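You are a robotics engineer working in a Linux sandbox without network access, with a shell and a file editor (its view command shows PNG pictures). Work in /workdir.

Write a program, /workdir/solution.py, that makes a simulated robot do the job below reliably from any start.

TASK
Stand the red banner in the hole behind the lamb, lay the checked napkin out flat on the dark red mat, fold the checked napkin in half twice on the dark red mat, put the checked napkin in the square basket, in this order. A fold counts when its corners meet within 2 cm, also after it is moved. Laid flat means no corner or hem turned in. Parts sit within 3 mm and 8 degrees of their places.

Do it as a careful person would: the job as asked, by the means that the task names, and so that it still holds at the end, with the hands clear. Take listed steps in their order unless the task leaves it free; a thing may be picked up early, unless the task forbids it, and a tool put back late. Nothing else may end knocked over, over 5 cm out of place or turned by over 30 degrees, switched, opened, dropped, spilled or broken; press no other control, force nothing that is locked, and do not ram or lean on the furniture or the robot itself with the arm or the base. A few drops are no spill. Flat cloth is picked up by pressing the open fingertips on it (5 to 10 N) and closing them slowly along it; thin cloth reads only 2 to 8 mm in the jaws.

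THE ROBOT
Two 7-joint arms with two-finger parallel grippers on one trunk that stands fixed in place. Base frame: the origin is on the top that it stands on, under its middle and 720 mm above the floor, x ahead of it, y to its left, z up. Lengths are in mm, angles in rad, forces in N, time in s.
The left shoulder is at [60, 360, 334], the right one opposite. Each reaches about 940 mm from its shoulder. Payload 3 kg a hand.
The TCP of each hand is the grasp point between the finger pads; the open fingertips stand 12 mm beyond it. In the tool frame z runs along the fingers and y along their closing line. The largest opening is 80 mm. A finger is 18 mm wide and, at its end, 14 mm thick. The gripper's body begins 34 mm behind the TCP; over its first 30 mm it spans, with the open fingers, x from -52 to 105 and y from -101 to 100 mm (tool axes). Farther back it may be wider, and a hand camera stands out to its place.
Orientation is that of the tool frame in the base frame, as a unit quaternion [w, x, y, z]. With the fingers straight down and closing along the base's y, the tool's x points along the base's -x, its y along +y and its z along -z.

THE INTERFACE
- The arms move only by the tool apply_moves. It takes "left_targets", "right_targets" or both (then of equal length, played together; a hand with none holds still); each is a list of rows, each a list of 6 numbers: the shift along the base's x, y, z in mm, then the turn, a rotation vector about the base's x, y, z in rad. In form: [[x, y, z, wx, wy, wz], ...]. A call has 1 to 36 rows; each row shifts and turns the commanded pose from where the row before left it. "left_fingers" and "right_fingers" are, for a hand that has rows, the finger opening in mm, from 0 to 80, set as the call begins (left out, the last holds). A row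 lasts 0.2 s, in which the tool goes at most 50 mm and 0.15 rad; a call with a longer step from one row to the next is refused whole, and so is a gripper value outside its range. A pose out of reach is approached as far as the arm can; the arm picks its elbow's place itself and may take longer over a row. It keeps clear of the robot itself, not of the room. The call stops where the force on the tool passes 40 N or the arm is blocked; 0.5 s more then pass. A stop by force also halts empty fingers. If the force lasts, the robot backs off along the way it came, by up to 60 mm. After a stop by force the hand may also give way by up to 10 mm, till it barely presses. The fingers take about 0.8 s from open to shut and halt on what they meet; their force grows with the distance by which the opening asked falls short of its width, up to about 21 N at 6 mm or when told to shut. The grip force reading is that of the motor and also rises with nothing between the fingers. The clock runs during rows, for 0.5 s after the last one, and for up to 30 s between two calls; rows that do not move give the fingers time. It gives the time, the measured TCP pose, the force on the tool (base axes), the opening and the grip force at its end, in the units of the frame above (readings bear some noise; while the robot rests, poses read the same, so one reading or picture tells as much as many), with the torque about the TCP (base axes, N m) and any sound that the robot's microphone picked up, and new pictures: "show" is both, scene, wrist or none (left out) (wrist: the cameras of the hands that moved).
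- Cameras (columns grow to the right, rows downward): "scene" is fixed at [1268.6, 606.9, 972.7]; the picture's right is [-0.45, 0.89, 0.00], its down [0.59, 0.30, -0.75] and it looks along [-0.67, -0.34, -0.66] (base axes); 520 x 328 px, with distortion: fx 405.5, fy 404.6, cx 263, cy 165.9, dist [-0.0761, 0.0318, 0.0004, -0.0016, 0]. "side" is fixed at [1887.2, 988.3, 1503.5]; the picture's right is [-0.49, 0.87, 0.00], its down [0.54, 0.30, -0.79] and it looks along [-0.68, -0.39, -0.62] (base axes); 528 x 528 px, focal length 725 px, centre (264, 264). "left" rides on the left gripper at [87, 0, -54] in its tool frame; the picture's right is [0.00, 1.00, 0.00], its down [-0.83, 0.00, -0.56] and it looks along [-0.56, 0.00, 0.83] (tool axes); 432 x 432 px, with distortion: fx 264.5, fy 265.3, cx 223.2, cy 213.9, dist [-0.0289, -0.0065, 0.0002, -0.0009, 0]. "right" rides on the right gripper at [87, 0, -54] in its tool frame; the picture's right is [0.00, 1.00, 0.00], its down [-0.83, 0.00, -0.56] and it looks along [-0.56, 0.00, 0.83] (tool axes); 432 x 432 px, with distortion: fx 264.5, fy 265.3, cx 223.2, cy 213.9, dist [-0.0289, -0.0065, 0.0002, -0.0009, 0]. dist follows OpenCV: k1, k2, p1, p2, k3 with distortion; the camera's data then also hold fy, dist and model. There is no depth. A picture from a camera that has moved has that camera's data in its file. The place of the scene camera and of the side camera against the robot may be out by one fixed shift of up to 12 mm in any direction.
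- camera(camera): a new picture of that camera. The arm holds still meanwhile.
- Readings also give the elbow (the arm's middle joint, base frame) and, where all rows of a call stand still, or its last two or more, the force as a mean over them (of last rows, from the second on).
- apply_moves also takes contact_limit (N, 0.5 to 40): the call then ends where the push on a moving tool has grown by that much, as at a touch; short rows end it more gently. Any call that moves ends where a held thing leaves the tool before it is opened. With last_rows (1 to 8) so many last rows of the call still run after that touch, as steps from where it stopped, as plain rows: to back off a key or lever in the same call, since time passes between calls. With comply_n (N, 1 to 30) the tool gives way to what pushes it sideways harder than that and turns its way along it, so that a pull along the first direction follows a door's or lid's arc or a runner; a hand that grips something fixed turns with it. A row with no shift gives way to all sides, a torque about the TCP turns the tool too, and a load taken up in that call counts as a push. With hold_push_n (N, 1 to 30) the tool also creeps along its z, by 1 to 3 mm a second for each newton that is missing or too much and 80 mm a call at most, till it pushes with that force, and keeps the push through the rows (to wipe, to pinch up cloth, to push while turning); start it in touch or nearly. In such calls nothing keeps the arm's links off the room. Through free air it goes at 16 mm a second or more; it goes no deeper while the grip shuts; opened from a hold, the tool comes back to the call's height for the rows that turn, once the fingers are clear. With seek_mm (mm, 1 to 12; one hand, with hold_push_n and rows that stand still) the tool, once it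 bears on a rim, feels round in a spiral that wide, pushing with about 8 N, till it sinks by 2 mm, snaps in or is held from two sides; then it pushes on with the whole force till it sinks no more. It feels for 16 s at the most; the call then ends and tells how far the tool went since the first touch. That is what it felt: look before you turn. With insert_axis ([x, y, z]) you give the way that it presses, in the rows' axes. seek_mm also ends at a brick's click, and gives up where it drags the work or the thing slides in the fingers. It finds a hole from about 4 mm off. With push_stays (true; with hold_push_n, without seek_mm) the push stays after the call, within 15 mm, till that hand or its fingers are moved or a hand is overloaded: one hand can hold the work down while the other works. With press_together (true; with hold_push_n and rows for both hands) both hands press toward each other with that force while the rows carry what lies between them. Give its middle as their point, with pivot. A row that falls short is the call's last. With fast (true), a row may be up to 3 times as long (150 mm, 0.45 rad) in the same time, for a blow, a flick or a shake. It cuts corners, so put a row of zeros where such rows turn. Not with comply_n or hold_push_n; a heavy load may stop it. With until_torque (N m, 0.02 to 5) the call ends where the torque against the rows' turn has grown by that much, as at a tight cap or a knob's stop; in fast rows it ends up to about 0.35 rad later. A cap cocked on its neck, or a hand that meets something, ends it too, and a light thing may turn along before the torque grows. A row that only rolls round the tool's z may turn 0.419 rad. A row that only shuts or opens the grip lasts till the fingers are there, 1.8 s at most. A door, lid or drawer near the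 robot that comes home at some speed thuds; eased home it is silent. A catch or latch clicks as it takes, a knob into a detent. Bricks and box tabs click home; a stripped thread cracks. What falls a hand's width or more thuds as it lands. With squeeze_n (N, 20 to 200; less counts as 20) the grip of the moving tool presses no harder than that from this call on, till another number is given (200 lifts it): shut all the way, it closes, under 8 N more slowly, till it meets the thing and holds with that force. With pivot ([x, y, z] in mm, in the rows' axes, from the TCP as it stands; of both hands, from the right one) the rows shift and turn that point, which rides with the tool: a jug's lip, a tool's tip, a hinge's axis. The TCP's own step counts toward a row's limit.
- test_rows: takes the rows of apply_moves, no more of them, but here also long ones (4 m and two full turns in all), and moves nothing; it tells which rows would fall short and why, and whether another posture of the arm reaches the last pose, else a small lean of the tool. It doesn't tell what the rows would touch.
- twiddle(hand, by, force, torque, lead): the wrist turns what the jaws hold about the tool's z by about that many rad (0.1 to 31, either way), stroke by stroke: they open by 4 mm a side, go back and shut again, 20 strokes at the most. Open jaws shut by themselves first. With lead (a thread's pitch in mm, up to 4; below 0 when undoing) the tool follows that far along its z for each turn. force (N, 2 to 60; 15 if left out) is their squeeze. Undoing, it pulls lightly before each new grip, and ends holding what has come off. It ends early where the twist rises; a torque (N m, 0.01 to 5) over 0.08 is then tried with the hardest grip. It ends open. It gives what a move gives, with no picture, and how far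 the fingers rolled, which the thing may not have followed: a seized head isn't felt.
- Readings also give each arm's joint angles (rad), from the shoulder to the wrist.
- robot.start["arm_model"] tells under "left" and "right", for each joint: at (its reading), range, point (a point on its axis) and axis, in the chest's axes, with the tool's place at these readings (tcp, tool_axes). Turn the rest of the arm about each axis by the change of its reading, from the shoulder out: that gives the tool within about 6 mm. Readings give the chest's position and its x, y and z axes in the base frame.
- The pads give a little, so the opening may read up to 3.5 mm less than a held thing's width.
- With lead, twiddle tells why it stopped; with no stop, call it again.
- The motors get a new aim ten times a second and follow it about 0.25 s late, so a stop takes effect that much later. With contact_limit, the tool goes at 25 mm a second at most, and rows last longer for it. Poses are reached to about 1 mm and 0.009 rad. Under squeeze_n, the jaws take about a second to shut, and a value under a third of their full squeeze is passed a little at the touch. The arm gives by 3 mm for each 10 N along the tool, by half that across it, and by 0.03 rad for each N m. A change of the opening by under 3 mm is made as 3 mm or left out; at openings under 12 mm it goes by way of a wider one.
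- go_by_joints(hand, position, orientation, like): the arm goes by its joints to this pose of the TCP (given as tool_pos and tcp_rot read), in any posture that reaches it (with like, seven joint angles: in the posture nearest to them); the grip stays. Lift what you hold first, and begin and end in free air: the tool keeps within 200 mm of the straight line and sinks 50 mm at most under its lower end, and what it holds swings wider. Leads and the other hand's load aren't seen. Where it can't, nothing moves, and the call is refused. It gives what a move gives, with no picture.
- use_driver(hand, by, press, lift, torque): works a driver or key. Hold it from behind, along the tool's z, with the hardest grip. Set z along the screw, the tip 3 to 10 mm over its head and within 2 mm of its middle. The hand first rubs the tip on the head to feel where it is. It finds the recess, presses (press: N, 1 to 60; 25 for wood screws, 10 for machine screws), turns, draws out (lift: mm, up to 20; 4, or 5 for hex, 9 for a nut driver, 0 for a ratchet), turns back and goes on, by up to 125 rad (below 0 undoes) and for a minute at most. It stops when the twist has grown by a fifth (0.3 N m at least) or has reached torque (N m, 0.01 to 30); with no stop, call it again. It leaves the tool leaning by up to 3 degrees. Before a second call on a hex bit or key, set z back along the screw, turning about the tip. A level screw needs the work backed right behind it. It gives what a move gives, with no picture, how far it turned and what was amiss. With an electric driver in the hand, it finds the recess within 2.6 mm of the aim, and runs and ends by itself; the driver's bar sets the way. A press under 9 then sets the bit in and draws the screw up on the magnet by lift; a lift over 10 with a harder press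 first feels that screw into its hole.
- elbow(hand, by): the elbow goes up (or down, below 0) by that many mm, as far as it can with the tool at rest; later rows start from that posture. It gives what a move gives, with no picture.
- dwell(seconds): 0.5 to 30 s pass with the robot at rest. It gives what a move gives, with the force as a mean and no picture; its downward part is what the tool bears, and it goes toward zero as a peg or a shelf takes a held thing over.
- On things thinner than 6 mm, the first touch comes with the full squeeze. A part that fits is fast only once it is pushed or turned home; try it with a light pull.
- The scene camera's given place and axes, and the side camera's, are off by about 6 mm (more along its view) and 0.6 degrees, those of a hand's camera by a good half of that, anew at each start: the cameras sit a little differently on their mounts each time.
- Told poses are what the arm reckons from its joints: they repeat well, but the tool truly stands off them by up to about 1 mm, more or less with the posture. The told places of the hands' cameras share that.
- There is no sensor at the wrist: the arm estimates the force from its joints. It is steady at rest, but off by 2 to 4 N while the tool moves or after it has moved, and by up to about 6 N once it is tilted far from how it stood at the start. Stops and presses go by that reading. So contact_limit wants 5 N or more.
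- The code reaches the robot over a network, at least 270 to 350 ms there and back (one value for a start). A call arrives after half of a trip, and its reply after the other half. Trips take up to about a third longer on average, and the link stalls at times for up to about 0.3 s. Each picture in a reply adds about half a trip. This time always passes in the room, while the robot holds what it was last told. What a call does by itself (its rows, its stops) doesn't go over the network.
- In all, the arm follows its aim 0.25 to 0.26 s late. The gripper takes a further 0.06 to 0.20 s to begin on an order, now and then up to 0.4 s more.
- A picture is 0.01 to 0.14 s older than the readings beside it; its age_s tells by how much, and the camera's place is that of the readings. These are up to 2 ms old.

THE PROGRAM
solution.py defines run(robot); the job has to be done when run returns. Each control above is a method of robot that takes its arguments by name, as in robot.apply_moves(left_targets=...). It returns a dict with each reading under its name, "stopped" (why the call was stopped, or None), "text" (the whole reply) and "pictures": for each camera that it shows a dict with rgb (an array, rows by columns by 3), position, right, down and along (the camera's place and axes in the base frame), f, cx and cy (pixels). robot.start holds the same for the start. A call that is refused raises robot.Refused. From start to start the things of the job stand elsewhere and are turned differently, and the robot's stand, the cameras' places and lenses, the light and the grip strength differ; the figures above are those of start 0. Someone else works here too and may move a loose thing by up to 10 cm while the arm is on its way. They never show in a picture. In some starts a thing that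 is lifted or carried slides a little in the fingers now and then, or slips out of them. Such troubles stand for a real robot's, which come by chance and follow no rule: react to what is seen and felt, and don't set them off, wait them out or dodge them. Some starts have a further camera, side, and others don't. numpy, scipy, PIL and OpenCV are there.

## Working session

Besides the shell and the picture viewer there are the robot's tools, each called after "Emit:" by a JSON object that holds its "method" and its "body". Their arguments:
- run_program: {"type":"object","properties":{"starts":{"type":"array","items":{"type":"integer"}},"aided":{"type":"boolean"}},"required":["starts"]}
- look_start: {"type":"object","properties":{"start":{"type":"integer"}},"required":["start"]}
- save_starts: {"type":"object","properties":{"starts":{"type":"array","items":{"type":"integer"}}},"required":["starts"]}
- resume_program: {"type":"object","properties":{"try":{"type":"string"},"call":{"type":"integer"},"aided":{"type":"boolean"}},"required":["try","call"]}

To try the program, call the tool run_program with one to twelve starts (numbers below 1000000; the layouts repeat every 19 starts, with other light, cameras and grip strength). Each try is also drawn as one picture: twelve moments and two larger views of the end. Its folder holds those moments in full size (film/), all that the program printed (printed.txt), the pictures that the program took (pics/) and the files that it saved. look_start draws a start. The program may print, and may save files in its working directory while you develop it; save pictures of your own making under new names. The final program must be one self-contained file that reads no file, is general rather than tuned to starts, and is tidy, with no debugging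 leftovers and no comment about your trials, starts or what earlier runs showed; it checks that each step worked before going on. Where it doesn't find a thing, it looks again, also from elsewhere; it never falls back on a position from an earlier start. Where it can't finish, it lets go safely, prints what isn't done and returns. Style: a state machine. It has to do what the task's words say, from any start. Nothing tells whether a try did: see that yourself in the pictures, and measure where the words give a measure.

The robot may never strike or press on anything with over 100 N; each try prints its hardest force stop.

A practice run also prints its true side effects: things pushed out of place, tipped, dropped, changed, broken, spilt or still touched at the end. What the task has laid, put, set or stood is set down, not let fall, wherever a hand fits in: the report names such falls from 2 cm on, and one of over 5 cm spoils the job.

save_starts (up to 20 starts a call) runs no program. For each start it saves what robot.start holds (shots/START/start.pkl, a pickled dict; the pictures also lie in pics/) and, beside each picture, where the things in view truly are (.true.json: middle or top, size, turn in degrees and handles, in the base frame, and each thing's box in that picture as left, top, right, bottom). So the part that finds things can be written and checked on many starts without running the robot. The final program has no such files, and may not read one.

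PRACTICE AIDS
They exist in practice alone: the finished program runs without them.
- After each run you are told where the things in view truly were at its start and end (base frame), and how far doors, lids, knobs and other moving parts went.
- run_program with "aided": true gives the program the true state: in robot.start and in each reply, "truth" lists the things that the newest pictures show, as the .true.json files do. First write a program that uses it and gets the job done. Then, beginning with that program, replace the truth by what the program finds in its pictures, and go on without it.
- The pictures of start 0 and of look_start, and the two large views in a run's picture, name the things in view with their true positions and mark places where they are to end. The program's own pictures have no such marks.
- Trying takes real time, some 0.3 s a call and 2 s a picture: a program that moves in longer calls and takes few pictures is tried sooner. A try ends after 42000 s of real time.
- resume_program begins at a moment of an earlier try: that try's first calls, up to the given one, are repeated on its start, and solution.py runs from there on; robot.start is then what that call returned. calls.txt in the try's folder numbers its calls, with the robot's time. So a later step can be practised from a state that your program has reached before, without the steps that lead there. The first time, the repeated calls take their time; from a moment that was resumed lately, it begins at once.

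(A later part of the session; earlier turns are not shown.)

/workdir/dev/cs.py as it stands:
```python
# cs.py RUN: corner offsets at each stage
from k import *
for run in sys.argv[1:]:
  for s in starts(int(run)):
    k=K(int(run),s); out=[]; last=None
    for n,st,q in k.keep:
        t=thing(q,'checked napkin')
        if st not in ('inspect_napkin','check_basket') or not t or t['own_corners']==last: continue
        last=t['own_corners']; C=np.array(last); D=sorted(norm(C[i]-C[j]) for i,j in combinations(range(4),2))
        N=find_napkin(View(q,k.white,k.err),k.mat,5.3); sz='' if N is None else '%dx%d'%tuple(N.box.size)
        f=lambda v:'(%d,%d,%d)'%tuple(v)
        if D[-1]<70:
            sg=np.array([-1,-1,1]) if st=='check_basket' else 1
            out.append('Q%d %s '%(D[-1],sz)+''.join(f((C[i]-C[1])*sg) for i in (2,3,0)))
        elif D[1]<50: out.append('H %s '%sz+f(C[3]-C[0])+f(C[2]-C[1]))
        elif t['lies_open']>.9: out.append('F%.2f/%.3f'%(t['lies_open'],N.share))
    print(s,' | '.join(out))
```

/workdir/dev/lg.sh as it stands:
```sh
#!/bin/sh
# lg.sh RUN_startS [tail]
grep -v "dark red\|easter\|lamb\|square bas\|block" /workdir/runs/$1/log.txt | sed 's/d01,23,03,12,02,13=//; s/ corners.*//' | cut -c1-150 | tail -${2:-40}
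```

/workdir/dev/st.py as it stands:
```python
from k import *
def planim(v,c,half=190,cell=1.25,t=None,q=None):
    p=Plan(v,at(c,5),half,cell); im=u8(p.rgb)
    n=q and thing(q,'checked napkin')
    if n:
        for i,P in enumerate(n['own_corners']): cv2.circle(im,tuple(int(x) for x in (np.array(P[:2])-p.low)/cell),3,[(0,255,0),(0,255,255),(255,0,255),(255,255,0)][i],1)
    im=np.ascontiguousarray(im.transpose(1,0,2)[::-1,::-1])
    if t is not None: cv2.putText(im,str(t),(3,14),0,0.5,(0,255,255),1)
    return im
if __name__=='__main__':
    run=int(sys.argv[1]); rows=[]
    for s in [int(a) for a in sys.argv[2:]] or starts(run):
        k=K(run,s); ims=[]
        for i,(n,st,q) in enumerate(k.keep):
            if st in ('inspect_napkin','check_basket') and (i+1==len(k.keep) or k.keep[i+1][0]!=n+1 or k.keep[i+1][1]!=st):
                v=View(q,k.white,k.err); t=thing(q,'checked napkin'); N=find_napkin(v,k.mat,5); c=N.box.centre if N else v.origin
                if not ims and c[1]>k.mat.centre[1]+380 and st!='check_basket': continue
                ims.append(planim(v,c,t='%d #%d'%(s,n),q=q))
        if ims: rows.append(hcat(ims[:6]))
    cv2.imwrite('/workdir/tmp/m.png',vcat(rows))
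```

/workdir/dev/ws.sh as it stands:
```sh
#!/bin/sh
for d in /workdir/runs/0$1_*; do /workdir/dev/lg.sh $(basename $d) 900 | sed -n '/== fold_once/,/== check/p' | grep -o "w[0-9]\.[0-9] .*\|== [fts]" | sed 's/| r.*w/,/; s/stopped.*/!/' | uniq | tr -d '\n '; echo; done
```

Emit:
{"method": "run_program", "body": {"starts": [119,121,122,123,124,125], "aided": true}}

```text
start 119: the program ran to its end; ended at 313 s after 101 calls; force stops 0; side effects: none; picture: runs/045_start119/film.png
truly, at the start (base frame, mm): plaster lamb middle [269.0, 225.0, 40.0], turned 163.0 degrees; easter banner middle [439.0, 226.0, 73.0], turned -88.0 degrees; checked napkin middle [599.0, 322.0, 11.0], its own corners [[504.0, 440.0, 1.0], [507.0, 224.0, 1.0], [690.0, 192.0, 1.0], [683.0, 427.0, 1.0]], 48% lying open; dark red mat top [398.0, -149.0, 4.0], turned -90.0 degrees; square basket top [361.0, 413.0, 5.0], turned -90.0 degrees; square basket middle [361.0, 413.0, 15.0], turned -90.0 degrees; white egg middle [546.0, 742.0, 71.0], turned 0.0 degrees; banner block middle [438.0, 254.0, 12.0], turned -88.0 degrees; dark red mat middle [398.0, -149.0, 2.0], turned -90.0 degrees; white egg middle [494.0, 794.0, 71.0], turned 0.0 degrees; dye bowl middle [290.0, 750.0, 80.0], turned 0.0 degrees; boiled egg tray middle [520.0, 820.0, 50.0], turned 90.0 degrees; white egg middle [546.0, 846.0, 71.0], turned 0.0 degrees
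truly, at the end (base frame, mm): plaster lamb middle [268.0, 225.0, 40.0], turned 163.0 degrees; easter banner middle [334.0, 197.0, 71.0], turned -35.0 degrees; checked napkin middle [354.0, 412.0, 15.0], its own corners [[407.0, 353.0, 17.0], [402.0, 346.0, 23.0], [418.0, 331.0, 17.0], [424.0, 338.0, 16.0]], 24% lying open; dark red mat top [398.0, -149.0, 4.0], turned -90.0 degrees; square basket top [361.0, 413.0, 5.0], turned -90.0 degrees; square basket middle [361.0, 413.0, 15.0], turned -90.0 degrees; banner block middle [438.0, 253.0, 12.0], turned -88.0 degrees; small t-shirt middle [369.0, -584.0, 52.0], its own corners (two of the hem, then the upper outer ends) [[479.0, -559.0, 55.0], [476.0, -634.0, 49.0], [397.0, -651.0, 51.0], [400.0, -521.0, 52.0]], the middle of its top edge [480.0, -582.0, 51.0], 29% lying open; folded t-shirt middle [376.0, -582.0, 31.0], turned -89.0 degrees; folded t-shirt middle [387.0, -589.0, 10.0], turned -91.0 degrees; white egg middle [546.0, 742.0, 71.0], turned 0.0 degrees; dye bowl middle [290.0, 750.0, 80.0], turned 0.0 degrees; white egg middle [494.0, 794.0, 71.0], turned 0.0 degrees
find plan [0.48] fetc [0.71] spre [1.00] fold [0.52/6,8] fold [0.25/53] tow_ [0.24/25] t=313 real 763

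start 121: the program ran to its end; ended at 309 s after 100 calls; force stops 0; side effects: none; picture: runs/045_start121/film.png
truly, at the start (base frame, mm): plaster lamb middle [273.0, 198.0, 40.0], turned 173.0 degrees; easter banner middle [403.0, 216.0, 73.0], turned -95.0 degrees; checked napkin middle [599.0, 322.0, 11.0], its own corners [[504.0, 440.0, 1.0], [507.0, 224.0, 1.0], [690.0, 192.0, 1.0], [683.0, 427.0, 1.0]], 48% lying open; dark red mat top [402.0, -154.0, 4.0], turned -90.0 degrees; square basket top [361.0, 413.0, 5.0], turned -90.0 degrees; white egg middle [546.0, 742.0, 71.0], turned 0.0 degrees; dye bowl middle [290.0, 750.0, 80.0], turned 0.0 degrees; square basket middle [361.0, 413.0, 15.0], turned -90.0 degrees; white egg middle [494.0, 794.0, 71.0], turned 0.0 degrees; banner block middle [405.0, 243.0, 12.0], turned -95.0 degrees; dark red mat middle [402.0, -154.0, 2.0], turned -90.0 degrees; boiled egg tray middle [520.0, 820.0, 50.0], turned 90.0 degrees; white egg middle [546.0, 846.0, 71.0], turned 0.0 degrees
truly, at the end (base frame, mm): plaster lamb middle [273.0, 198.0, 40.0], turned 173.0 degrees; easter banner middle [339.0, 176.0, 71.0], turned -39.0 degrees; checked napkin middle [362.0, 412.0, 9.0], its own corners [[422.0, 329.0, 6.0], [413.0, 332.0, 9.0], [431.0, 339.0, 7.0], [432.0, 338.0, 6.0]], 26% lying open; dark red mat top [402.0, -154.0, 4.0], turned -90.0 degrees; square basket top [361.0, 413.0, 5.0], turned -90.0 degrees; square basket middle [361.0, 413.0, 15.0], turned -90.0 degrees; banner block middle [403.0, 243.0, 12.0], turned -95.0 degrees; small t-shirt middle [369.0, -584.0, 52.0], its own corners (two of the hem, then the upper outer ends) [[479.0, -559.0, 55.0], [476.0, -634.0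, 49.0], [397.0, -651.0, 51.0], [400.0, -521.0, 52.0]], the middle of its top edge [480.0, -582.0, 51.0], 29% lying open; folded t-shirt middle [376.0, -582.0, 31.0], turned -89.0 degrees; folded t-shirt middle [387.0, -589.0, 10.0], turned -91.0 degrees; dye bowl middle [290.0, 750.0, 80.0], turned 0.0 degrees; dark red mat middle [402.0, -154.0, 2.0], turned -90.0 degrees
find plan [0.48] fetc [0.77] spre [1.00] fold [0.53/5,8] fold [0.25/11] tow_ [0.26/20] t=308 real 755

start 122: the program ran to its end; ended at 304 s after 101 calls; force stops 0; side effects: none; picture: runs/045_start122/film.png
truly, at the start (base frame, mm): plaster lamb middle [288.0, 199.0, 40.0], turned 172.0 degrees; easter banner middle [464.0, 207.0, 73.0], turned -57.0 degrees; checked napkin middle [599.0, 322.0, 11.0], its own corners [[504.0, 440.0, 1.0], [507.0, 224.0, 1.0], [690.0, 192.0, 1.0], [683.0, 427.0, 1.0]], 48% lying open; dark red mat top [413.0, -155.0, 4.0], turned -89.0 degrees; square basket top [361.0, 413.0, 5.0], turned -90.0 degrees; square basket middle [361.0, 413.0, 15.0], turned -90.0 degrees; white egg middle [546.0, 742.0, 71.0], turned 0.0 degrees; white egg middle [494.0, 794.0, 71.0], turned 0.0 degrees; dye bowl middle [290.0, 750.0, 80.0], turned 0.0 degrees; banner block middle [449.0, 230.0, 12.0], turned -57.0 degrees; dark red mat middle [413.0, -155.0, 2.0], turned -89.0 degrees; boiled egg tray middle [520.0, 820.0, 50.0], turned 90.0 degrees; white egg middle [546.0, 846.0, 71.0], turned 0.0 degrees
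truly, at the end (base frame, mm): plaster lamb middle [288.0, 199.0, 40.0], turned 172.0 degrees; easter banner middle [356.0, 179.0, 71.0], turned -31.0 degrees; checked napkin middle [370.0, 404.0, 8.0], its own corners [[430.0, 316.0, 6.0], [435.0, 335.0, 14.0], [434.0, 332.0, 9.0], [431.0, 321.0, 7.0]], 28% lying open; dark red mat top [413.0, -155.0, 4.0], turned -89.0 degrees; square basket top [361.0, 413.0, 5.0], turned -90.0 degrees; square basket middle [361.0, 413.0, 15.0], turned -90.0 degrees; banner block middle [450.0, 230.0, 12.0], turned -57.0 degrees; small t-shirt middle [369.0, -584.0, 52.0], its own corners (two of the hem, then the upper outer ends) [[479.0, -559.0, 55.0], [476.0, -634.0, 49.0], [397.0, -651.0, 51.0], [400.0, -521.0, 52.0]], the middle of its top edge [480.0, -582.0, 51.0], 29% lying open; folded t-shirt middle [376.0, -582.0, 31.0], turned -89.0 degrees; folded t-shirt middle [387.0, -589.0, 10.0], turned -91.0 degrees; white egg middle [546.0, 742.0, 71.0], turned 0.0 degrees; dye bowl middle [290.0, 750.0, 80.0], turned 0.0 degrees; white egg middle [494.0, 794.0, 71.0], turned 0.0 degrees; dark red mat middle [413.0, -155.0, 2.0], turned -89.0 degrees
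find plan [0.48] fetc [0.74] spre [0.99] fold [0.52/9,10] fold [0.28/15] tow_ [0.28/21] t=304 real 744

start 123: the program ran to its end; ended at 210 s after 70 calls; force stops 1, the hardest at 155 N; side effects: none; picture: runs/045_start123/film.png
truly, at the start (base frame, mm): plaster lamb middle [278.0, 445.0, 40.0], turned 171.0 degrees; easter banner middle [438.0, 410.0, 73.0], turned -93.0 degrees; checked napkin middle [599.0, 522.0, 11.0], its own corners [[504.0, 640.0, 1.0], [507.0, 424.0, 1.0], [690.0, 392.0, 1.0], [683.0, 627.0, 1.0]], 48% lying open; dark red mat top [394.0, 48.0, 4.0], turned -92.0 degrees; square basket top [361.0, 613.0, 5.0], turned -90.0 degrees; dark red mat middle [394.0, 48.0, 2.0], turned -92.0 degrees; dye bowl middle [290.0, 950.0, 80.0], turned 0.0 degrees; square basket middle [361.0, 613.0, 15.0], turned -90.0 degrees
truly, at the end (base frame, mm): plaster lamb middle [277.0, 444.0, 40.0], turned 171.0 degrees; easter banner middle [348.0, 446.0, 71.0], turned 18.0 degrees; checked napkin middle [537.0, -37.0, 10.0], its own corners [[634.0, 137.0, 5.0], [401.0, -40.0, 6.0], [619.0, -230.0, 9.0], [423.0, -18.0, 8.0]], 45% lying open; dark red mat top [394.0, 48.0, 4.0], turned -92.0 degrees; square basket top [361.0, 613.0, 5.0], turned -90.0 degrees; small t-shirt middle [369.0, -384.0, 52.0], its own corners (two of the hem, then the upper outer ends) [[479.0, -359.0, 55.0], [476.0, -434.0, 49.0], [397.0, -451.0, 51.0], [400.0, -321.0, 52.0]], the middle of its top edge [480.0, -382.0, 51.0], 29% lying open; folded t-shirt middle [376.0, -382.0, 31.0], turned -89.0 degrees; folded t-shirt middle [387.0, -389.0, 10.0], turned -91.0 degrees; dark red mat middle [394.0, 48.0, 2.0], turned -92.0 degrees
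spread_napkin: stopped in row 11 (left hand): the force on the tool passed its limit at 155 N (the readings are from after the stop)
spread_napkin: the right hand holds no cloth
Giving up: spread_napkin does not succeed.
Not done: lay the napkin out flat on the mat.
Not done: fold the napkin in half.
Not done: fold the napkin in half again.
Not done: put the napkin in the basket.
find plan [0.48] fetc [0.77] spre [0.37] spre [0.47] spre [0.45] t=210 real 439

start 124: the program ran to its end; ended at 206 s after 68 calls; force stops 2, the hardest at 75 N; side effects: none; picture: runs/045_start124/film.png
truly, at the start (base frame, mm): plaster lamb middle [241.0, 214.0, 40.0], turned 162.0 degrees; easter banner middle [447.0, 212.0, 73.0], turned -98.0 degrees; checked napkin middle [599.0, 322.0, 11.0], its own corners [[504.0, 440.0, 1.0], [507.0, 224.0, 1.0], [690.0, 192.0, 1.0], [683.0, 427.0, 1.0]], 48% lying open; dark red mat top [405.0, -152.0, 4.0], turned -91.0 degrees; square basket top [361.0, 413.0, 5.0], turned -90.0 degrees; square basket middle [361.0, 413.0, 15.0], turned -90.0 degrees; dark red mat middle [405.0, -152.0, 2.0], turned -91.0 degrees; banner block middle [451.0, 239.0, 12.0], turned -98.0 degrees; white egg middle [546.0, 742.0, 71.0], turned 0.0 degrees
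truly, at the end (base frame, mm): plaster lamb middle [241.0, 214.0, 40.0], turned 162.0 degrees; easter banner middle [306.0, 185.0, 71.0], turned -35.0 degrees; checked napkin middle [478.0, -51.0, 5.0], its own corners [[626.0, 109.0, 5.0], [345.0, 97.0, 5.0], [332.0, -200.0, 5.0], [626.0, -192.0, 5.0]], 97% lying open; dark red mat top [405.0, -152.0, 4.0], turned -91.0 degrees; square basket top [361.0, 413.0, 5.0], turned -90.0 degrees; small t-shirt middle [369.0, -584.0, 52.0], its own corners (two of the hem, then the upper outer ends) [[479.0, -559.0, 55.0], [476.0, -634.0, 49.0], [397.0, -651.0, 51.0], [400.0, -521.0, 52.0]], the middle of its top edge [480.0, -582.0, 51.0], 29% lying open; folded t-shirt middle [376.0, -582.0, 31.0], turned -89.0 degrees; folded t-shirt middle [387.0, -589.0, 10.0], turned -91.0 degrees; dark red mat middle [405.0, -152.0, 2.0], turned -91.0 degrees; banner block middle [450.0, 239.0, 12.0], turned -97.0 degrees
spread_napkin: stopped in row 12 (right hand): the force on the tool passed its limit at 75 N (the readings are from after the stop)
spread_napkin: stopped in row 12 (right hand): the force on the tool passed its limit at 70 N (the readings are from after the stop)
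Giving up: spread_napkin does not succeed.
Not done: lay the napkin out flat on the mat.
Not done: fold the napkin in half.
Not done: fold the napkin in half again.
Not done: put the napkin in the basket.
find plan [0.48] fetc [0.77] spre [0.97] spre [0.97] spre [0.97] t=206 real 407

start 125: the program ran to its end; ended at 287 s after 99 calls; force stops 0; side effects: none; picture: runs/045_start125/film.png
truly, at the start (base frame, mm): plaster lamb middle [214.0, 226.0, 40.0], turned 154.0 degrees; easter banner middle [355.0, 222.0, 73.0], turned -94.0 degrees; checked napkin middle [599.0, 322.0, 11.0], its own corners [[504.0, 440.0, 1.0], [507.0, 224.0, 1.0], [690.0, 192.0, 1.0], [683.0, 427.0, 1.0]], 48% lying open; dark red mat top [414.0, -150.0, 4.0], turned -90.0 degrees; square basket top [361.0, 413.0, 5.0], turned -90.0 degrees; square basket middle [361.0, 413.0, 15.0], turned -90.0 degrees; white egg middle [546.0, 742.0, 71.0], turned 0.0 degrees; white egg middle [494.0, 794.0, 71.0], turned 0.0 degrees; dye bowl middle [290.0, 750.0, 80.0], turned 0.0 degrees; boiled egg tray middle [520.0, 820.0, 50.0], turned 90.0 degrees; white egg middle [546.0, 846.0, 71.0], turned 0.0 degrees; banner block middle [357.0, 249.0, 12.0], turned -94.0 degrees; dark red mat middle [414.0, -150.0, 2.0], turned -90.0 degrees
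truly, at the end (base frame, mm): plaster lamb middle [214.0, 226.0, 40.0], turned 154.0 degrees; easter banner middle [275.0, 188.0, 71.0], turned -43.0 degrees; checked napkin middle [372.0, 409.0, 9.0], its own corners [[426.0, 335.0, 6.0], [429.0, 332.0, 16.0], [429.0, 325.0, 7.0], [431.0, 327.0, 6.0]], 26% lying open; dark red mat top [414.0, -150.0, 4.0], turned -90.0 degrees; square basket top [361.0, 413.0, 5.0], turned -90.0 degrees; square basket middle [361.0, 413.0, 15.0], turned -90.0 degrees; banner block middle [356.0, 249.0, 12.0], turned -93.0 degrees; small t-shirt middle [369.0, -584.0, 52.0], its own corners (two of the hem, then the upper outer ends) [[479.0, -559.0, 55.0], [476.0, -634.0, 49.0], [397.0, -651.0, 51.0], [400.0, -521.0, 52.0]], the middle of its top edge [480.0, -582.0, 51.0], 29% lying open; folded t-shirt middle [376.0, -582.0, 31.0], turned -89.0 degrees; white egg middle [546.0, 742.0, 71.0], turned 0.0 degrees; dye bowl middle [290.0, 750.0, 80.0], turned 0.0 degrees; white egg middle [494.0, 794.0, 71.0], turned 0.0 degrees; dark red mat middle [414.0, -150.0, 2.0], turned -90.0 degrees
find plan [0.48] fetc [0.71] spre [1.00] fold [0.52/8,13] fold [0.26/17] tow_ [0.26/11] t=286 real 714
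```

```bash
cd /workdir && python3 dev/cs.py 45; dev/ws.sh 45
```

```text
119 F1.00/0.956 | H 293x157 (-8,-2,-1)(-4,4,-3) | Q52 149x163 (5,29,0)(7,18,0)(46,-4,1) | Q24 152x153 (-16,15,-6)(-22,8,-7)(-5,-7,-6)
121 F1.00/0.955 | H 302x157 (-7,-4,0)(-5,1,-1) | Q10 151x160 (1,-3,-1)(0,-4,-1)(7,4,-1) | Q20 158x146 (-18,-7,-2)(-19,-6,-3)(-9,3,-3)
122 F0.99/0.953 | H 293x157 (-7,-5,0)(-7,3,-6) | Q15 155x161 (-2,-1,-7)(4,9,-10)(5,10,-10) | Q21 149x157 (1,3,-5)(4,14,-7)(5,19,-8)
123 
124 F0.97/0.940 | F0.97/0.937 | F0.97/0.940
125 F1.00/0.959 | H 304x157 (-6,-5,-1)(-8,4,-9) | Q17 165x157 (1,8,-10)(6,12,-10)(13,6,-10) | Q11 157x151 (0,7,-9)(-2,5,-10)(3,-3,-10)
==fw2.5,2.2==fw2.2,3.9w2.2,2.5w2.2,2.2==tw9.5w9.0w2.8
==fw2.1,4.4w2.1,2.1==fw4.8,4.0w4.2,1.7w5.1,1.9==tw2.9w2.5
==fw2.0,2.0==fw2.7,2.0w2.4,2.0w2.8,2.4==tw4.5w4.3w4.1w3.9


==fw2.1,2.1w1.8,1.8w2.1,1.8==fw2.1,1.8==tw4.4w3.9w3.7
```

```bash
cd /workdir; for s in 123 124; do dev/lg.sh 045_start$s 200 | sed -n '/== spread/,$p' | grep -B4 -A1 "stopped" | cut -c1-135; echo; done; grep seen runs/045_start124/log.txt | cut -c1-130; python3 dev/st.py 45 119 121 122 123 124 125
```

```text
  #32 t96 l [540.4, 234.6, 199.6] F[0, 2, 0] w46.9 
  #33 t101 r [558.9, -38.0, 200.2] F[-1, -2, 0] w46.9 
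  #34 t102 l [540.9, 235.1, 53.5] F[1, 0, 0] w46.9 | r [559.2, -38.6, 56.1] F[0, 0, 0] w46.9 
  #35 t104 l [540.9, 235.4, 54.0] F[1, 0, 0] w46.9 | r [559.0, -38.8, 54.9] F[0, 0, 0] w46.9 
  #36 t107 l [540.4, 233.5, 18.0] F[1, -1, 0] w46.9 | r [559.8, -39.2, 17.7] F[0, -1, 0] w46.9 stopped in row 11 (left hand): the force
  #37 t108 l [540.3, 233.6, 18.1] F[1, 0, -1] w50.2 | r [559.9, -39.2, 17.8] F[0, -1, 0] w49.8 

  #50 t153 l [373.8, 76.5, 199.7] F[0, 0, -2] w47.1 
  #51 t157 r [367.9, -191.4, 200.7] F[2, -1, 0] w47.3 
  #52 t159 l [373.4, 76.4, 55.2] F[0, 1, -1] w47.1 | r [368.8, -191.9, 55.8] F[2, 0, 1] w47.3 
  #53 t160 l [373.0, 77.1, 54.9] F[0, 1, -2] w47.1 | r [368.7, -191.9, 55.7] F[2, 0, 1] w47.3 
  #54 t163 l [374.7, 75.6, 17.8] F[0, 1, -1] w47.1 | r [367.3, -190.8, 18.7] F[0, -1, 2] w47.3 stopped in row 12 (right hand): the forc
  #55 t165 l [374.7, 75.6, 17.9] F[-1, 1, -2] w49.9 | r [368.1, -190.4, 18.2] F[2, 0, 0] w50.2 
--
  #59 t181 l [374.2, 75.6, 200.1] F[0, 0, -2] w47.1 
  #60 t185 r [369.8, -191.2, 199.2] F[2, -1, 0] w47.3 
  #61 t187 l [373.8, 74.7, 54.9] F[-1, 2, -2] w47.1 | r [370.0, -190.8, 54.5] F[1, 0, 1] w47.3 
  #62 t188 l [373.9, 75.1, 55.0] F[-1, 2, -2] w47.1 | r [369.5, -191.4, 54.5] F[1, 0, 1] w47.3 
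  #63 t191 l [375.8, 76.4, 17.6] F[-1, 2, -1] w47.1 | r [368.3, -190.9, 18.5] F[1, 0, 2] w47.3 stopped in row 12 (right hand): the forc
  #64 t194 l [375.7, 76.3, 17.7] F[-1, 2, -2] w49.9 | r [368.2, -191.1, 18.0] F[1, 0, 2] w49.7 

   seen share 0.401 box [216. 222.] sides [(216, 21, 88), (165, 20, 110), (200, 25, 81), (172, 11, 92)] corners [[688.0, 195.0], [
   seen share 0.737 box [253. 317.] sides [(296, 8, 91), (213, 15, 77), (272, 27, 157), (241, 18, 68)] corners [[596.0, -238.0], [
   seen share 0.940 box [300. 308.] sides [(298, 7, 93), (283, 19, 82), (297, 13, 84), (291, 6, 94)] corners [[627.0, -191.0], [62
   seen share 0.937 box [300. 308.] sides [(297, 6, 94), (282, 20, 84), (297, 13, 83), (291, 6, 94)] corners [[627.0, -191.0], [62
   seen share 0.940 box [299. 309.] sides [(299, 7, 93), (281, 20, 83), (297, 11, 84), (295, 7, 89)] corners [[627.0, -192.0], [62
```

View /workdir/tmp/m.png

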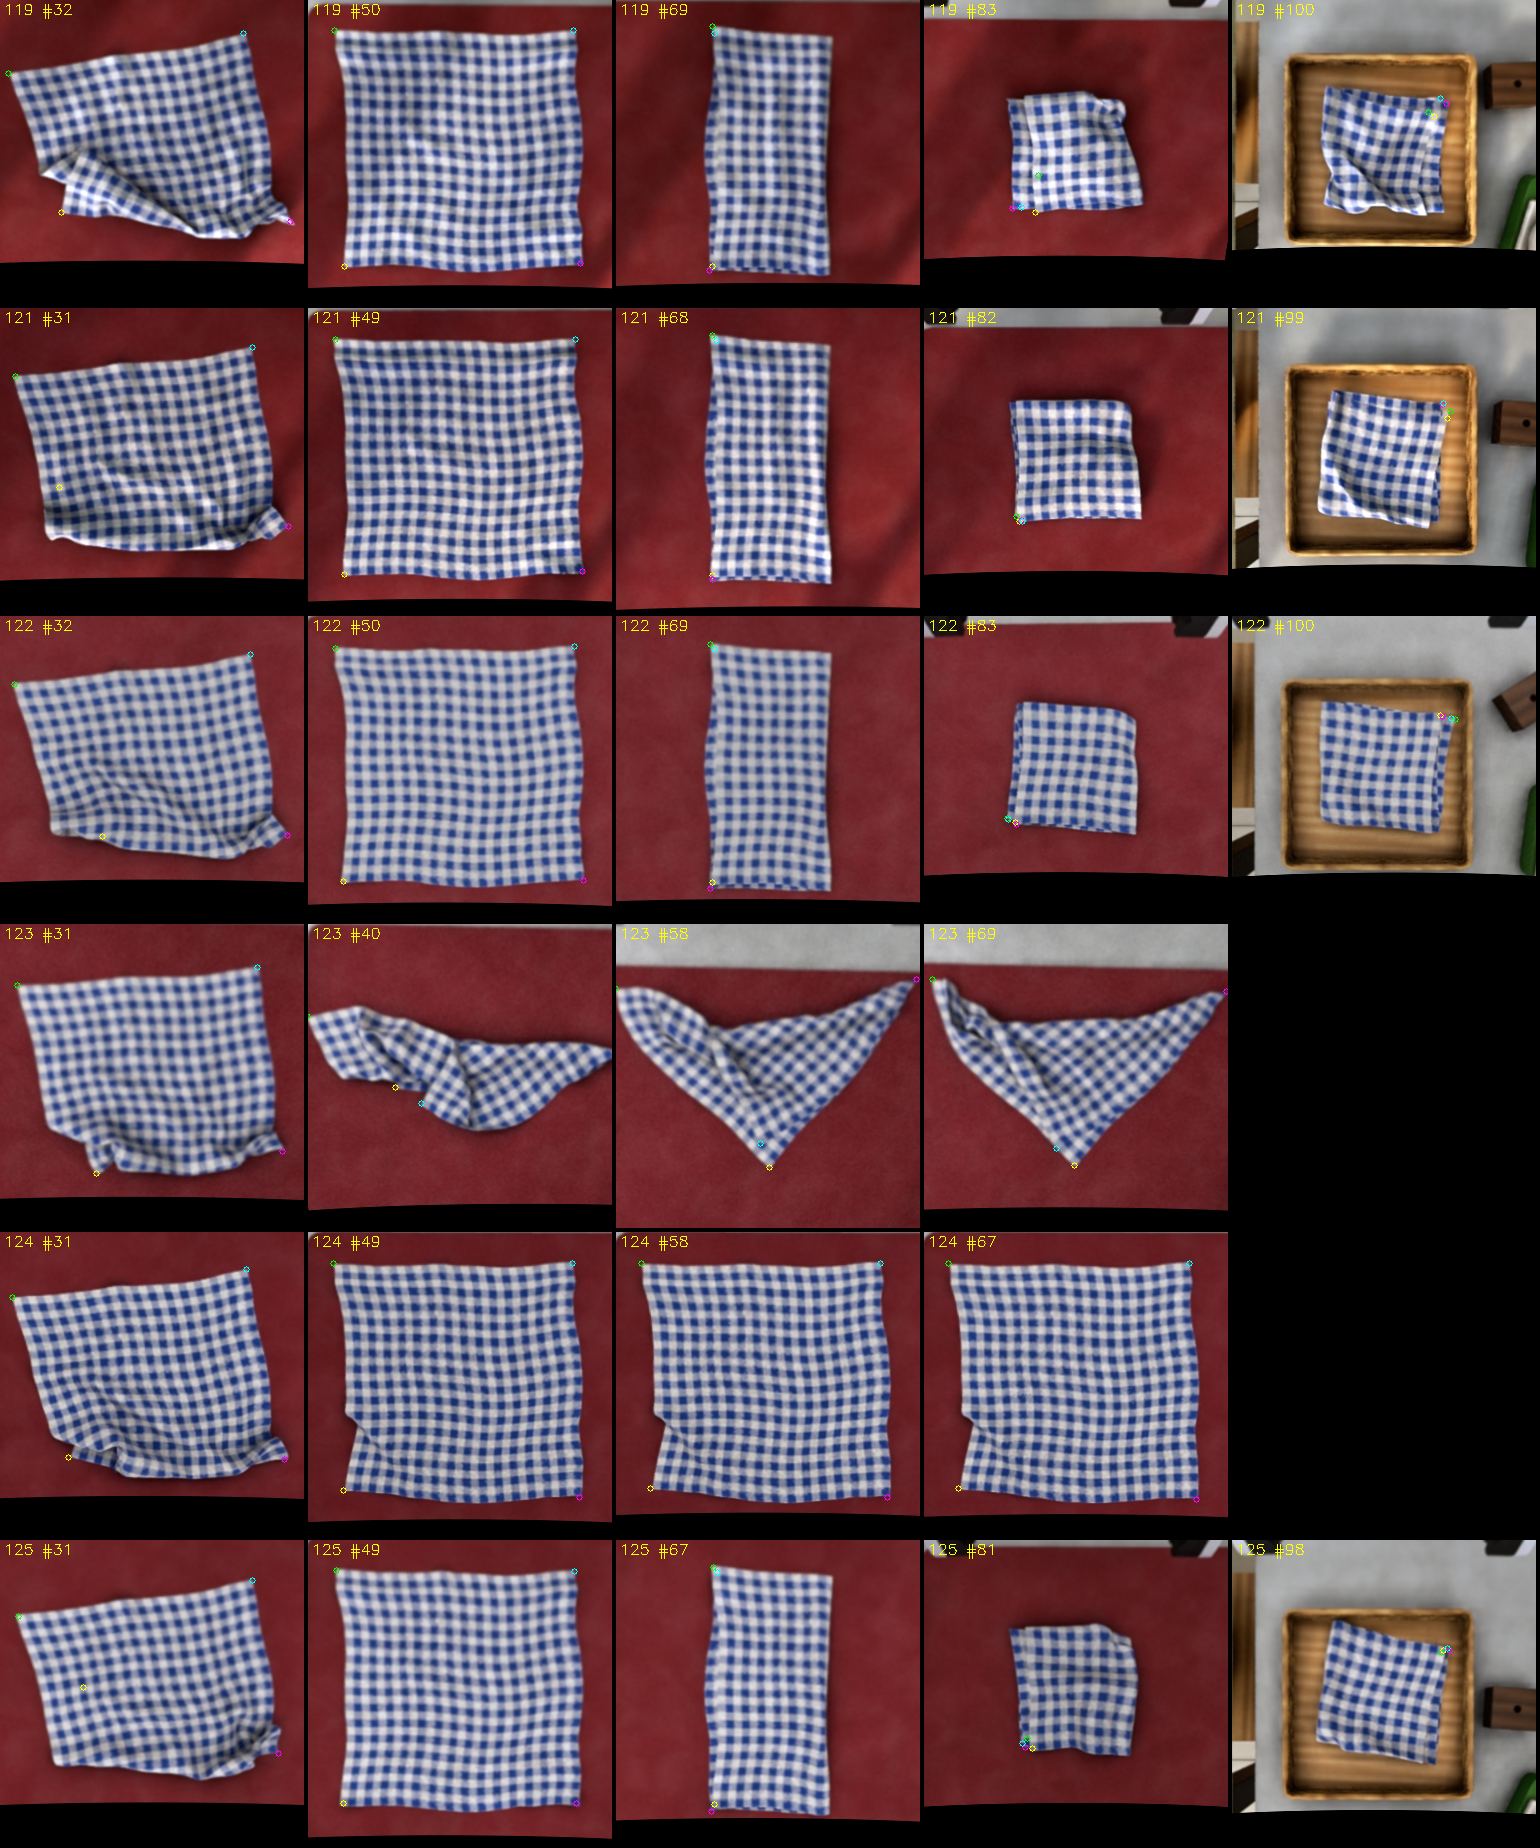

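```bash
cd /workdir && wc -l src/*.py dev/*.py && cat src/a_core.py
```

```text
   238 src/a_core.py
   330 src/b_vision.py
   111 src/c_cloth.py
   384 src/d_job.py
    80 dev/b2.py
    64 dev/base.py
    26 dev/cam.py
    17 dev/cs.py
    19 dev/e1.py
    13 dev/e10.py
     9 dev/e11.py
    15 dev/e12.py
    22 dev/e13.py
    20 dev/e14.py
    12 dev/e15.py
    17 dev/e16.py
    17 dev/e17.py
    20 dev/e18.py
    27 dev/e19.py
    19 dev/e2.py
    14 dev/e3.py
    16 dev/e4.py
    22 dev/e5.py
    25 dev/e6.py
    14 dev/e7.py
    15 dev/e8.py
    19 dev/e9.py
    23 dev/k.py
    31 dev/kin.py
    27 dev/lib.py
    61 dev/log.py
    11 dev/mont.py
     4 dev/pp.py
    12 dev/res.py
    12 dev/rp.py
    10 dev/sc.py
     3 dev/sets.py
    20 dev/st.py
    14 dev/summ.py
    24 dev/t1.py
    12 dev/t2.py
    39 dev/t3.py
     4 dev/t4.py
    26 dev/t5.py
    15 dev/t6.py
     5 dev/t7.py
    22 dev/x.py
    27 dev/x1.py
     8 dev/x2.py
    24 dev/x3.py
    11 dev/x4.py
    17 dev/x5.py
    23 dev/x6.py
    18 dev/x7.py
    31 dev/x8.py
  2119 total
"""Stand the banner behind the lamb, spread the napkin, fold it twice and put it in the basket.

A state machine: each state looks, acts, checks the outcome and names the next state.
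All looking is done with the left hand's camera. Lengths are in mm, angles in degrees.
"""
from collections import Counter
from contextlib import suppress
from itertools import combinations, permutations

import cv2
import numpy as np
from scipy import ndimage
from scipy.spatial.transform import Rotation

LEFT, RIGHT = 'left', 'right'
BOTH = (LEFT, RIGHT)
UP = np.array([0.0, 0.0, 1.0])

# The robot
SHOULDER = {LEFT: np.array([60.0, 360.0]), RIGHT: np.array([60.0, -360.0])}
CAMERA_IN_TOOL = np.array([87.0, 0.0, -54.0])
CAMERA_TILT = 34.0                        # between the camera's view and the fingers
PADS_IN_TOOL = np.array([1.2, 0.0, 1.7])  # midway between the open pads' outlines
PADS_APART = 89.0
RIGHT_REST = np.array([480.0, -480.0, 300.0])
LANE_X = 650.0                            # the free strip along the table's far edge
TRAVEL_Z = 200.0                          # the fingers clear everything on the table

# The things
MAT_SIZE, MAT_TOP = (520.0, 600.0), 4.0
BASKET_SIDE, BASKET_RIM = 220.0, 30.0
HOLE_RADIUS, HOLE_TOP, HOLE_DEPTH = 4.6, 22.0, 17.0
POLE_RADIUS, POLE_LENGTH = 4.0, 131.0     # from the foot to the middle of the ball
BALL_RADIUS, BALL_HEIGHT = 5.0, 138.0
CROSS_OUT, CROSS_HEIGHT = 20.0, 111.0     # the flag's cross, out from under the ball
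BLOCK_TOP, BLOCK_LEAN = 24.0, 3.5         # in its block the banner leans toward its flag
GRIP_BELOW_BALL, POLE_PITCH = 18.0, 20.0  # how the hand holds the pole
NAPKIN_SIDE, CLOTH = 300.0, 1.3


class Setback(Exception):
    """A step did not work as planned; the state machine decides how to go on."""


class Slipped(Setback):
    """The robot stopped because something left the fingers."""


# ---------------------------------------------------------------- geometry

def norm(v):
    return float(np.linalg.norm(v))


def unit(v):
    return np.asarray(v, float) / max(norm(v), 1e-9)


def at(p, z):
    """The point above or below p at height z."""
    return np.array([p[0], p[1], z], float)


def heading(angle):
    return np.array([np.cos(np.radians(angle)), np.sin(np.radians(angle))])


def bearing(v):
    return float(np.degrees(np.arctan2(v[1], v[0])))


def nearest_turn(angle, near, period=360.0):
    return (angle - near + period / 2) % period - period / 2 + near


def angle_between(a, b):
    return float(np.degrees(np.arccos(np.clip(unit(a) @ unit(b), -1, 1))))


def resample(path, step):
    """Points along a path, a step apart."""
    run = np.r_[0, np.cumsum(np.linalg.norm(np.diff(path, axis=0), axis=1))]
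    return np.stack([np.interp(np.arange(0, run[-1], step), run, c) for c in path.T], 1)


def turn_onto(a, b):
    """The smallest rotation that takes direction a to direction b."""
    axis = unit(np.cross(a, b))
    return Rotation.from_rotvec(axis * np.radians(angle_between(a, b))).as_matrix()


def tool(yaw=0.0, pitch=0.0, roll=0.0):
    """Fingers down and closing across the yaw's heading; pitch leans the wrist along it."""
    turn = Rotation.from_euler('ZYX', [yaw, pitch, roll], degrees=True).as_matrix()
    return turn @ np.diag([-1.0, 1.0, -1.0])


def easy_yaw(hand, place):
    """The middle of the yaws that a hand can take over a place."""
    return bearing(place[:2] - SHOULDER[hand]) + (-45 if hand == LEFT else 45)


# ---------------------------------------------------------------- arms

class Arms:
    """Moves the hands through absolute poses and keeps the latest readings."""

    MAX_ROWS, MAX_TURN = 36, 0.13

    def __init__(self, robot):
        self.robot = robot
        self.reply = robot.start
        self.aim = {}
        self.forget_aims(BOTH)

    def forget_aims(self, hands):
        self.aim.update({h: (self.position(h), self.rotation(h)) for h in hands})

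    def position(self, hand):
        return np.array(self.reply[hand + '_tool_pos'], float)

    def rotation(self, hand):
        w, x, y, z = self.reply[hand + '_tcp_rot']
        return Rotation.from_quat([x, y, z, w]).as_matrix()

    def opening(self, hand):
        return float(self.reply[hand + '_gripper_width'])

    def force(self, hand):
        return np.array(self.reply[hand + '_wrist_force'], float)

    def send(self, rows, fingers=None, **options):
        """One call of rows for each hand; raises Setback if it ends early."""
        for hand in rows:
            options[hand + '_targets'] = [[float(x) for x in row] for row in rows[hand]]
            if fingers is not None:
                options[hand + '_fingers'] = float(fingers)
        try:
            self.reply = self.robot.apply_moves(**options)
        except self.robot.Refused as refusal:
            self.forget_aims(rows)
            raise Setback(f'a move was refused: {refusal}') from None
        if self.reply['stopped']:
            self.forget_aims(rows)
            kind = Slipped if 'left the tool' in self.reply['stopped'] else Setback
            raise kind(self.reply['stopped'].split(';')[0])

    def follow(self, paths, step=45.0, fingers=None, picture=False, slack=12.0):
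        """Lead each hand through its (position, rotation) waypoints; None keeps the last one.

        step is the length of a row: one number, or one for each waypoint.
        """
        aim = {h: self.aim[h] for h in paths}
        rows = {h: [] for h in paths}
        legs = list(zip(*paths.values()))
        for leg, length in zip(legs, np.broadcast_to(step, len(legs))):
            change = {}
            for hand, (p, r) in zip(paths, leg):
                p0, r0 = aim[hand]
                aim[hand] = (p0 if p is None else np.array(p, float), r0 if r is None else r)
                turn = Rotation.from_matrix(aim[hand][1] @ r0.T).as_rotvec()
                change[hand] = np.r_[aim[hand][0] - p0, turn]
            need = max(max(norm(c[:3]) / length, norm(c[3:]) / self.MAX_TURN) for c in change.values())
            count = max(1, int(np.ceil(need)))
            for hand in paths:
                rows[hand] += [change[hand] / count] * count
        total = len(next(iter(rows.values())))
        for first in range(0, total, self.MAX_ROWS):
            last = first + self.MAX_ROWS
            options = {'show': 'wrist'} if picture and last >= total else {}
            self.send({h: r[first:last] for h, r in rows.items()}, None if first else fingers, **options)
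        self.aim.update(aim)
        for hand, (p, r) in aim.items():
            askew = Rotation.from_matrix(r @ self.rotation(hand).T).magnitude()
            if norm(p - self.position(hand)) > slack or askew > 0.1:
                self.forget_aims(paths)
                raise Setback(f'the {hand} hand fell short of its aim')

    def go(self, hand, position=None, rotation=None, **options):
        self.follow({hand: [(position, rotation)]}, **options)

    def shift(self, shifts, **options):
        self.follow({h: [(self.aim[h][0] + d, None)] for h, d in shifts.items()}, **options)

    def rise(self, hands, z, **options):
        """Bring those of the hands that are lower straight up to z."""
        low = [h for h in hands if self.aim[h][0][2] < z - 1]
        if low:
            self.follow({h: [(at(self.aim[h][0], z), None)] for h in low}, **options)

    def travel(self, hand, position, rotation, **options):
        """Go to a pose over the top of everything on the table, turning the way the wrist can."""
        poses = self.aim[hand], (position, rotation)
        here, there = (at(p, max(p[2], TRAVEL_Z)) for p, _ in poses)
        yaws = [nearest_turn(bearing(r[:, 1]) - 90, easy_yaw(hand, p)) for p, r in poses]
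        midway = [((here + there) / 2, tool(np.mean(yaws)))] if np.ptp(yaws) > 150 else []
        self.follow({hand: [(here, None), *midway, (there, rotation), (position, None), (None, None)]}, **options)

    def set_fingers(self, hands, opening):
        self.send({h: [np.zeros(6)] for h in hands}, opening)

    def move_jaws(self, shifts, opening):
        """Bring the fingers to an opening in steps while each hand shifts, so that one fingertip can stand still."""
        now = max(self.opening(h) for h in shifts)
        steps = max(1, int(abs(opening - now) / 11.5))
        for width in np.linspace(now, opening, steps + 1)[1:]:
            with suppress(Slipped):
                self.follow({h: [(self.aim[h][0] + d / steps, None), (None, None)] for h, d in shifts.items()},
                            fingers=width)


class Ridge:
    """Both hands, back to back, with a ridge of cloth between them; turn is the bearing from left to right."""

    def __init__(self, arms, length, turn, pitch):
        self.arms, self.length, self.turn, self.pitch = arms, length, turn, pitch

    def square_up(self):
        """From now on hold the ridge along the nearest axis of the base; returns the change of bearing."""
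        change = nearest_turn(0, self.turn, 90) - self.turn
        self.turn += change
        return change

    def lead(self, origin, facing, waypoints, **options):
        """Lead the ridge's middle through waypoints: how far from the origin toward facing, and how high."""
        self.arms.follow({hand: [(at(origin + ahead * heading(facing) - (self.length / 2 + 1) * heading(yaw), z),
                                  tool(yaw, self.pitch)) for ahead, z in waypoints]
                          for hand, yaw in zip(BOTH, (self.turn, self.turn + 180))}, **options)


def towing(path, course, trail=60.0, step=15.0):
    """Points along a path, each with the bearing of a thing that trails behind it."""
    path = np.array(path, float)
    tail = path[0] - trail * heading(course)
    for point in resample(path, step)[1:]:
        course = bearing(point - tail)
        tail = point - trail * heading(course)
        yield point, course
```

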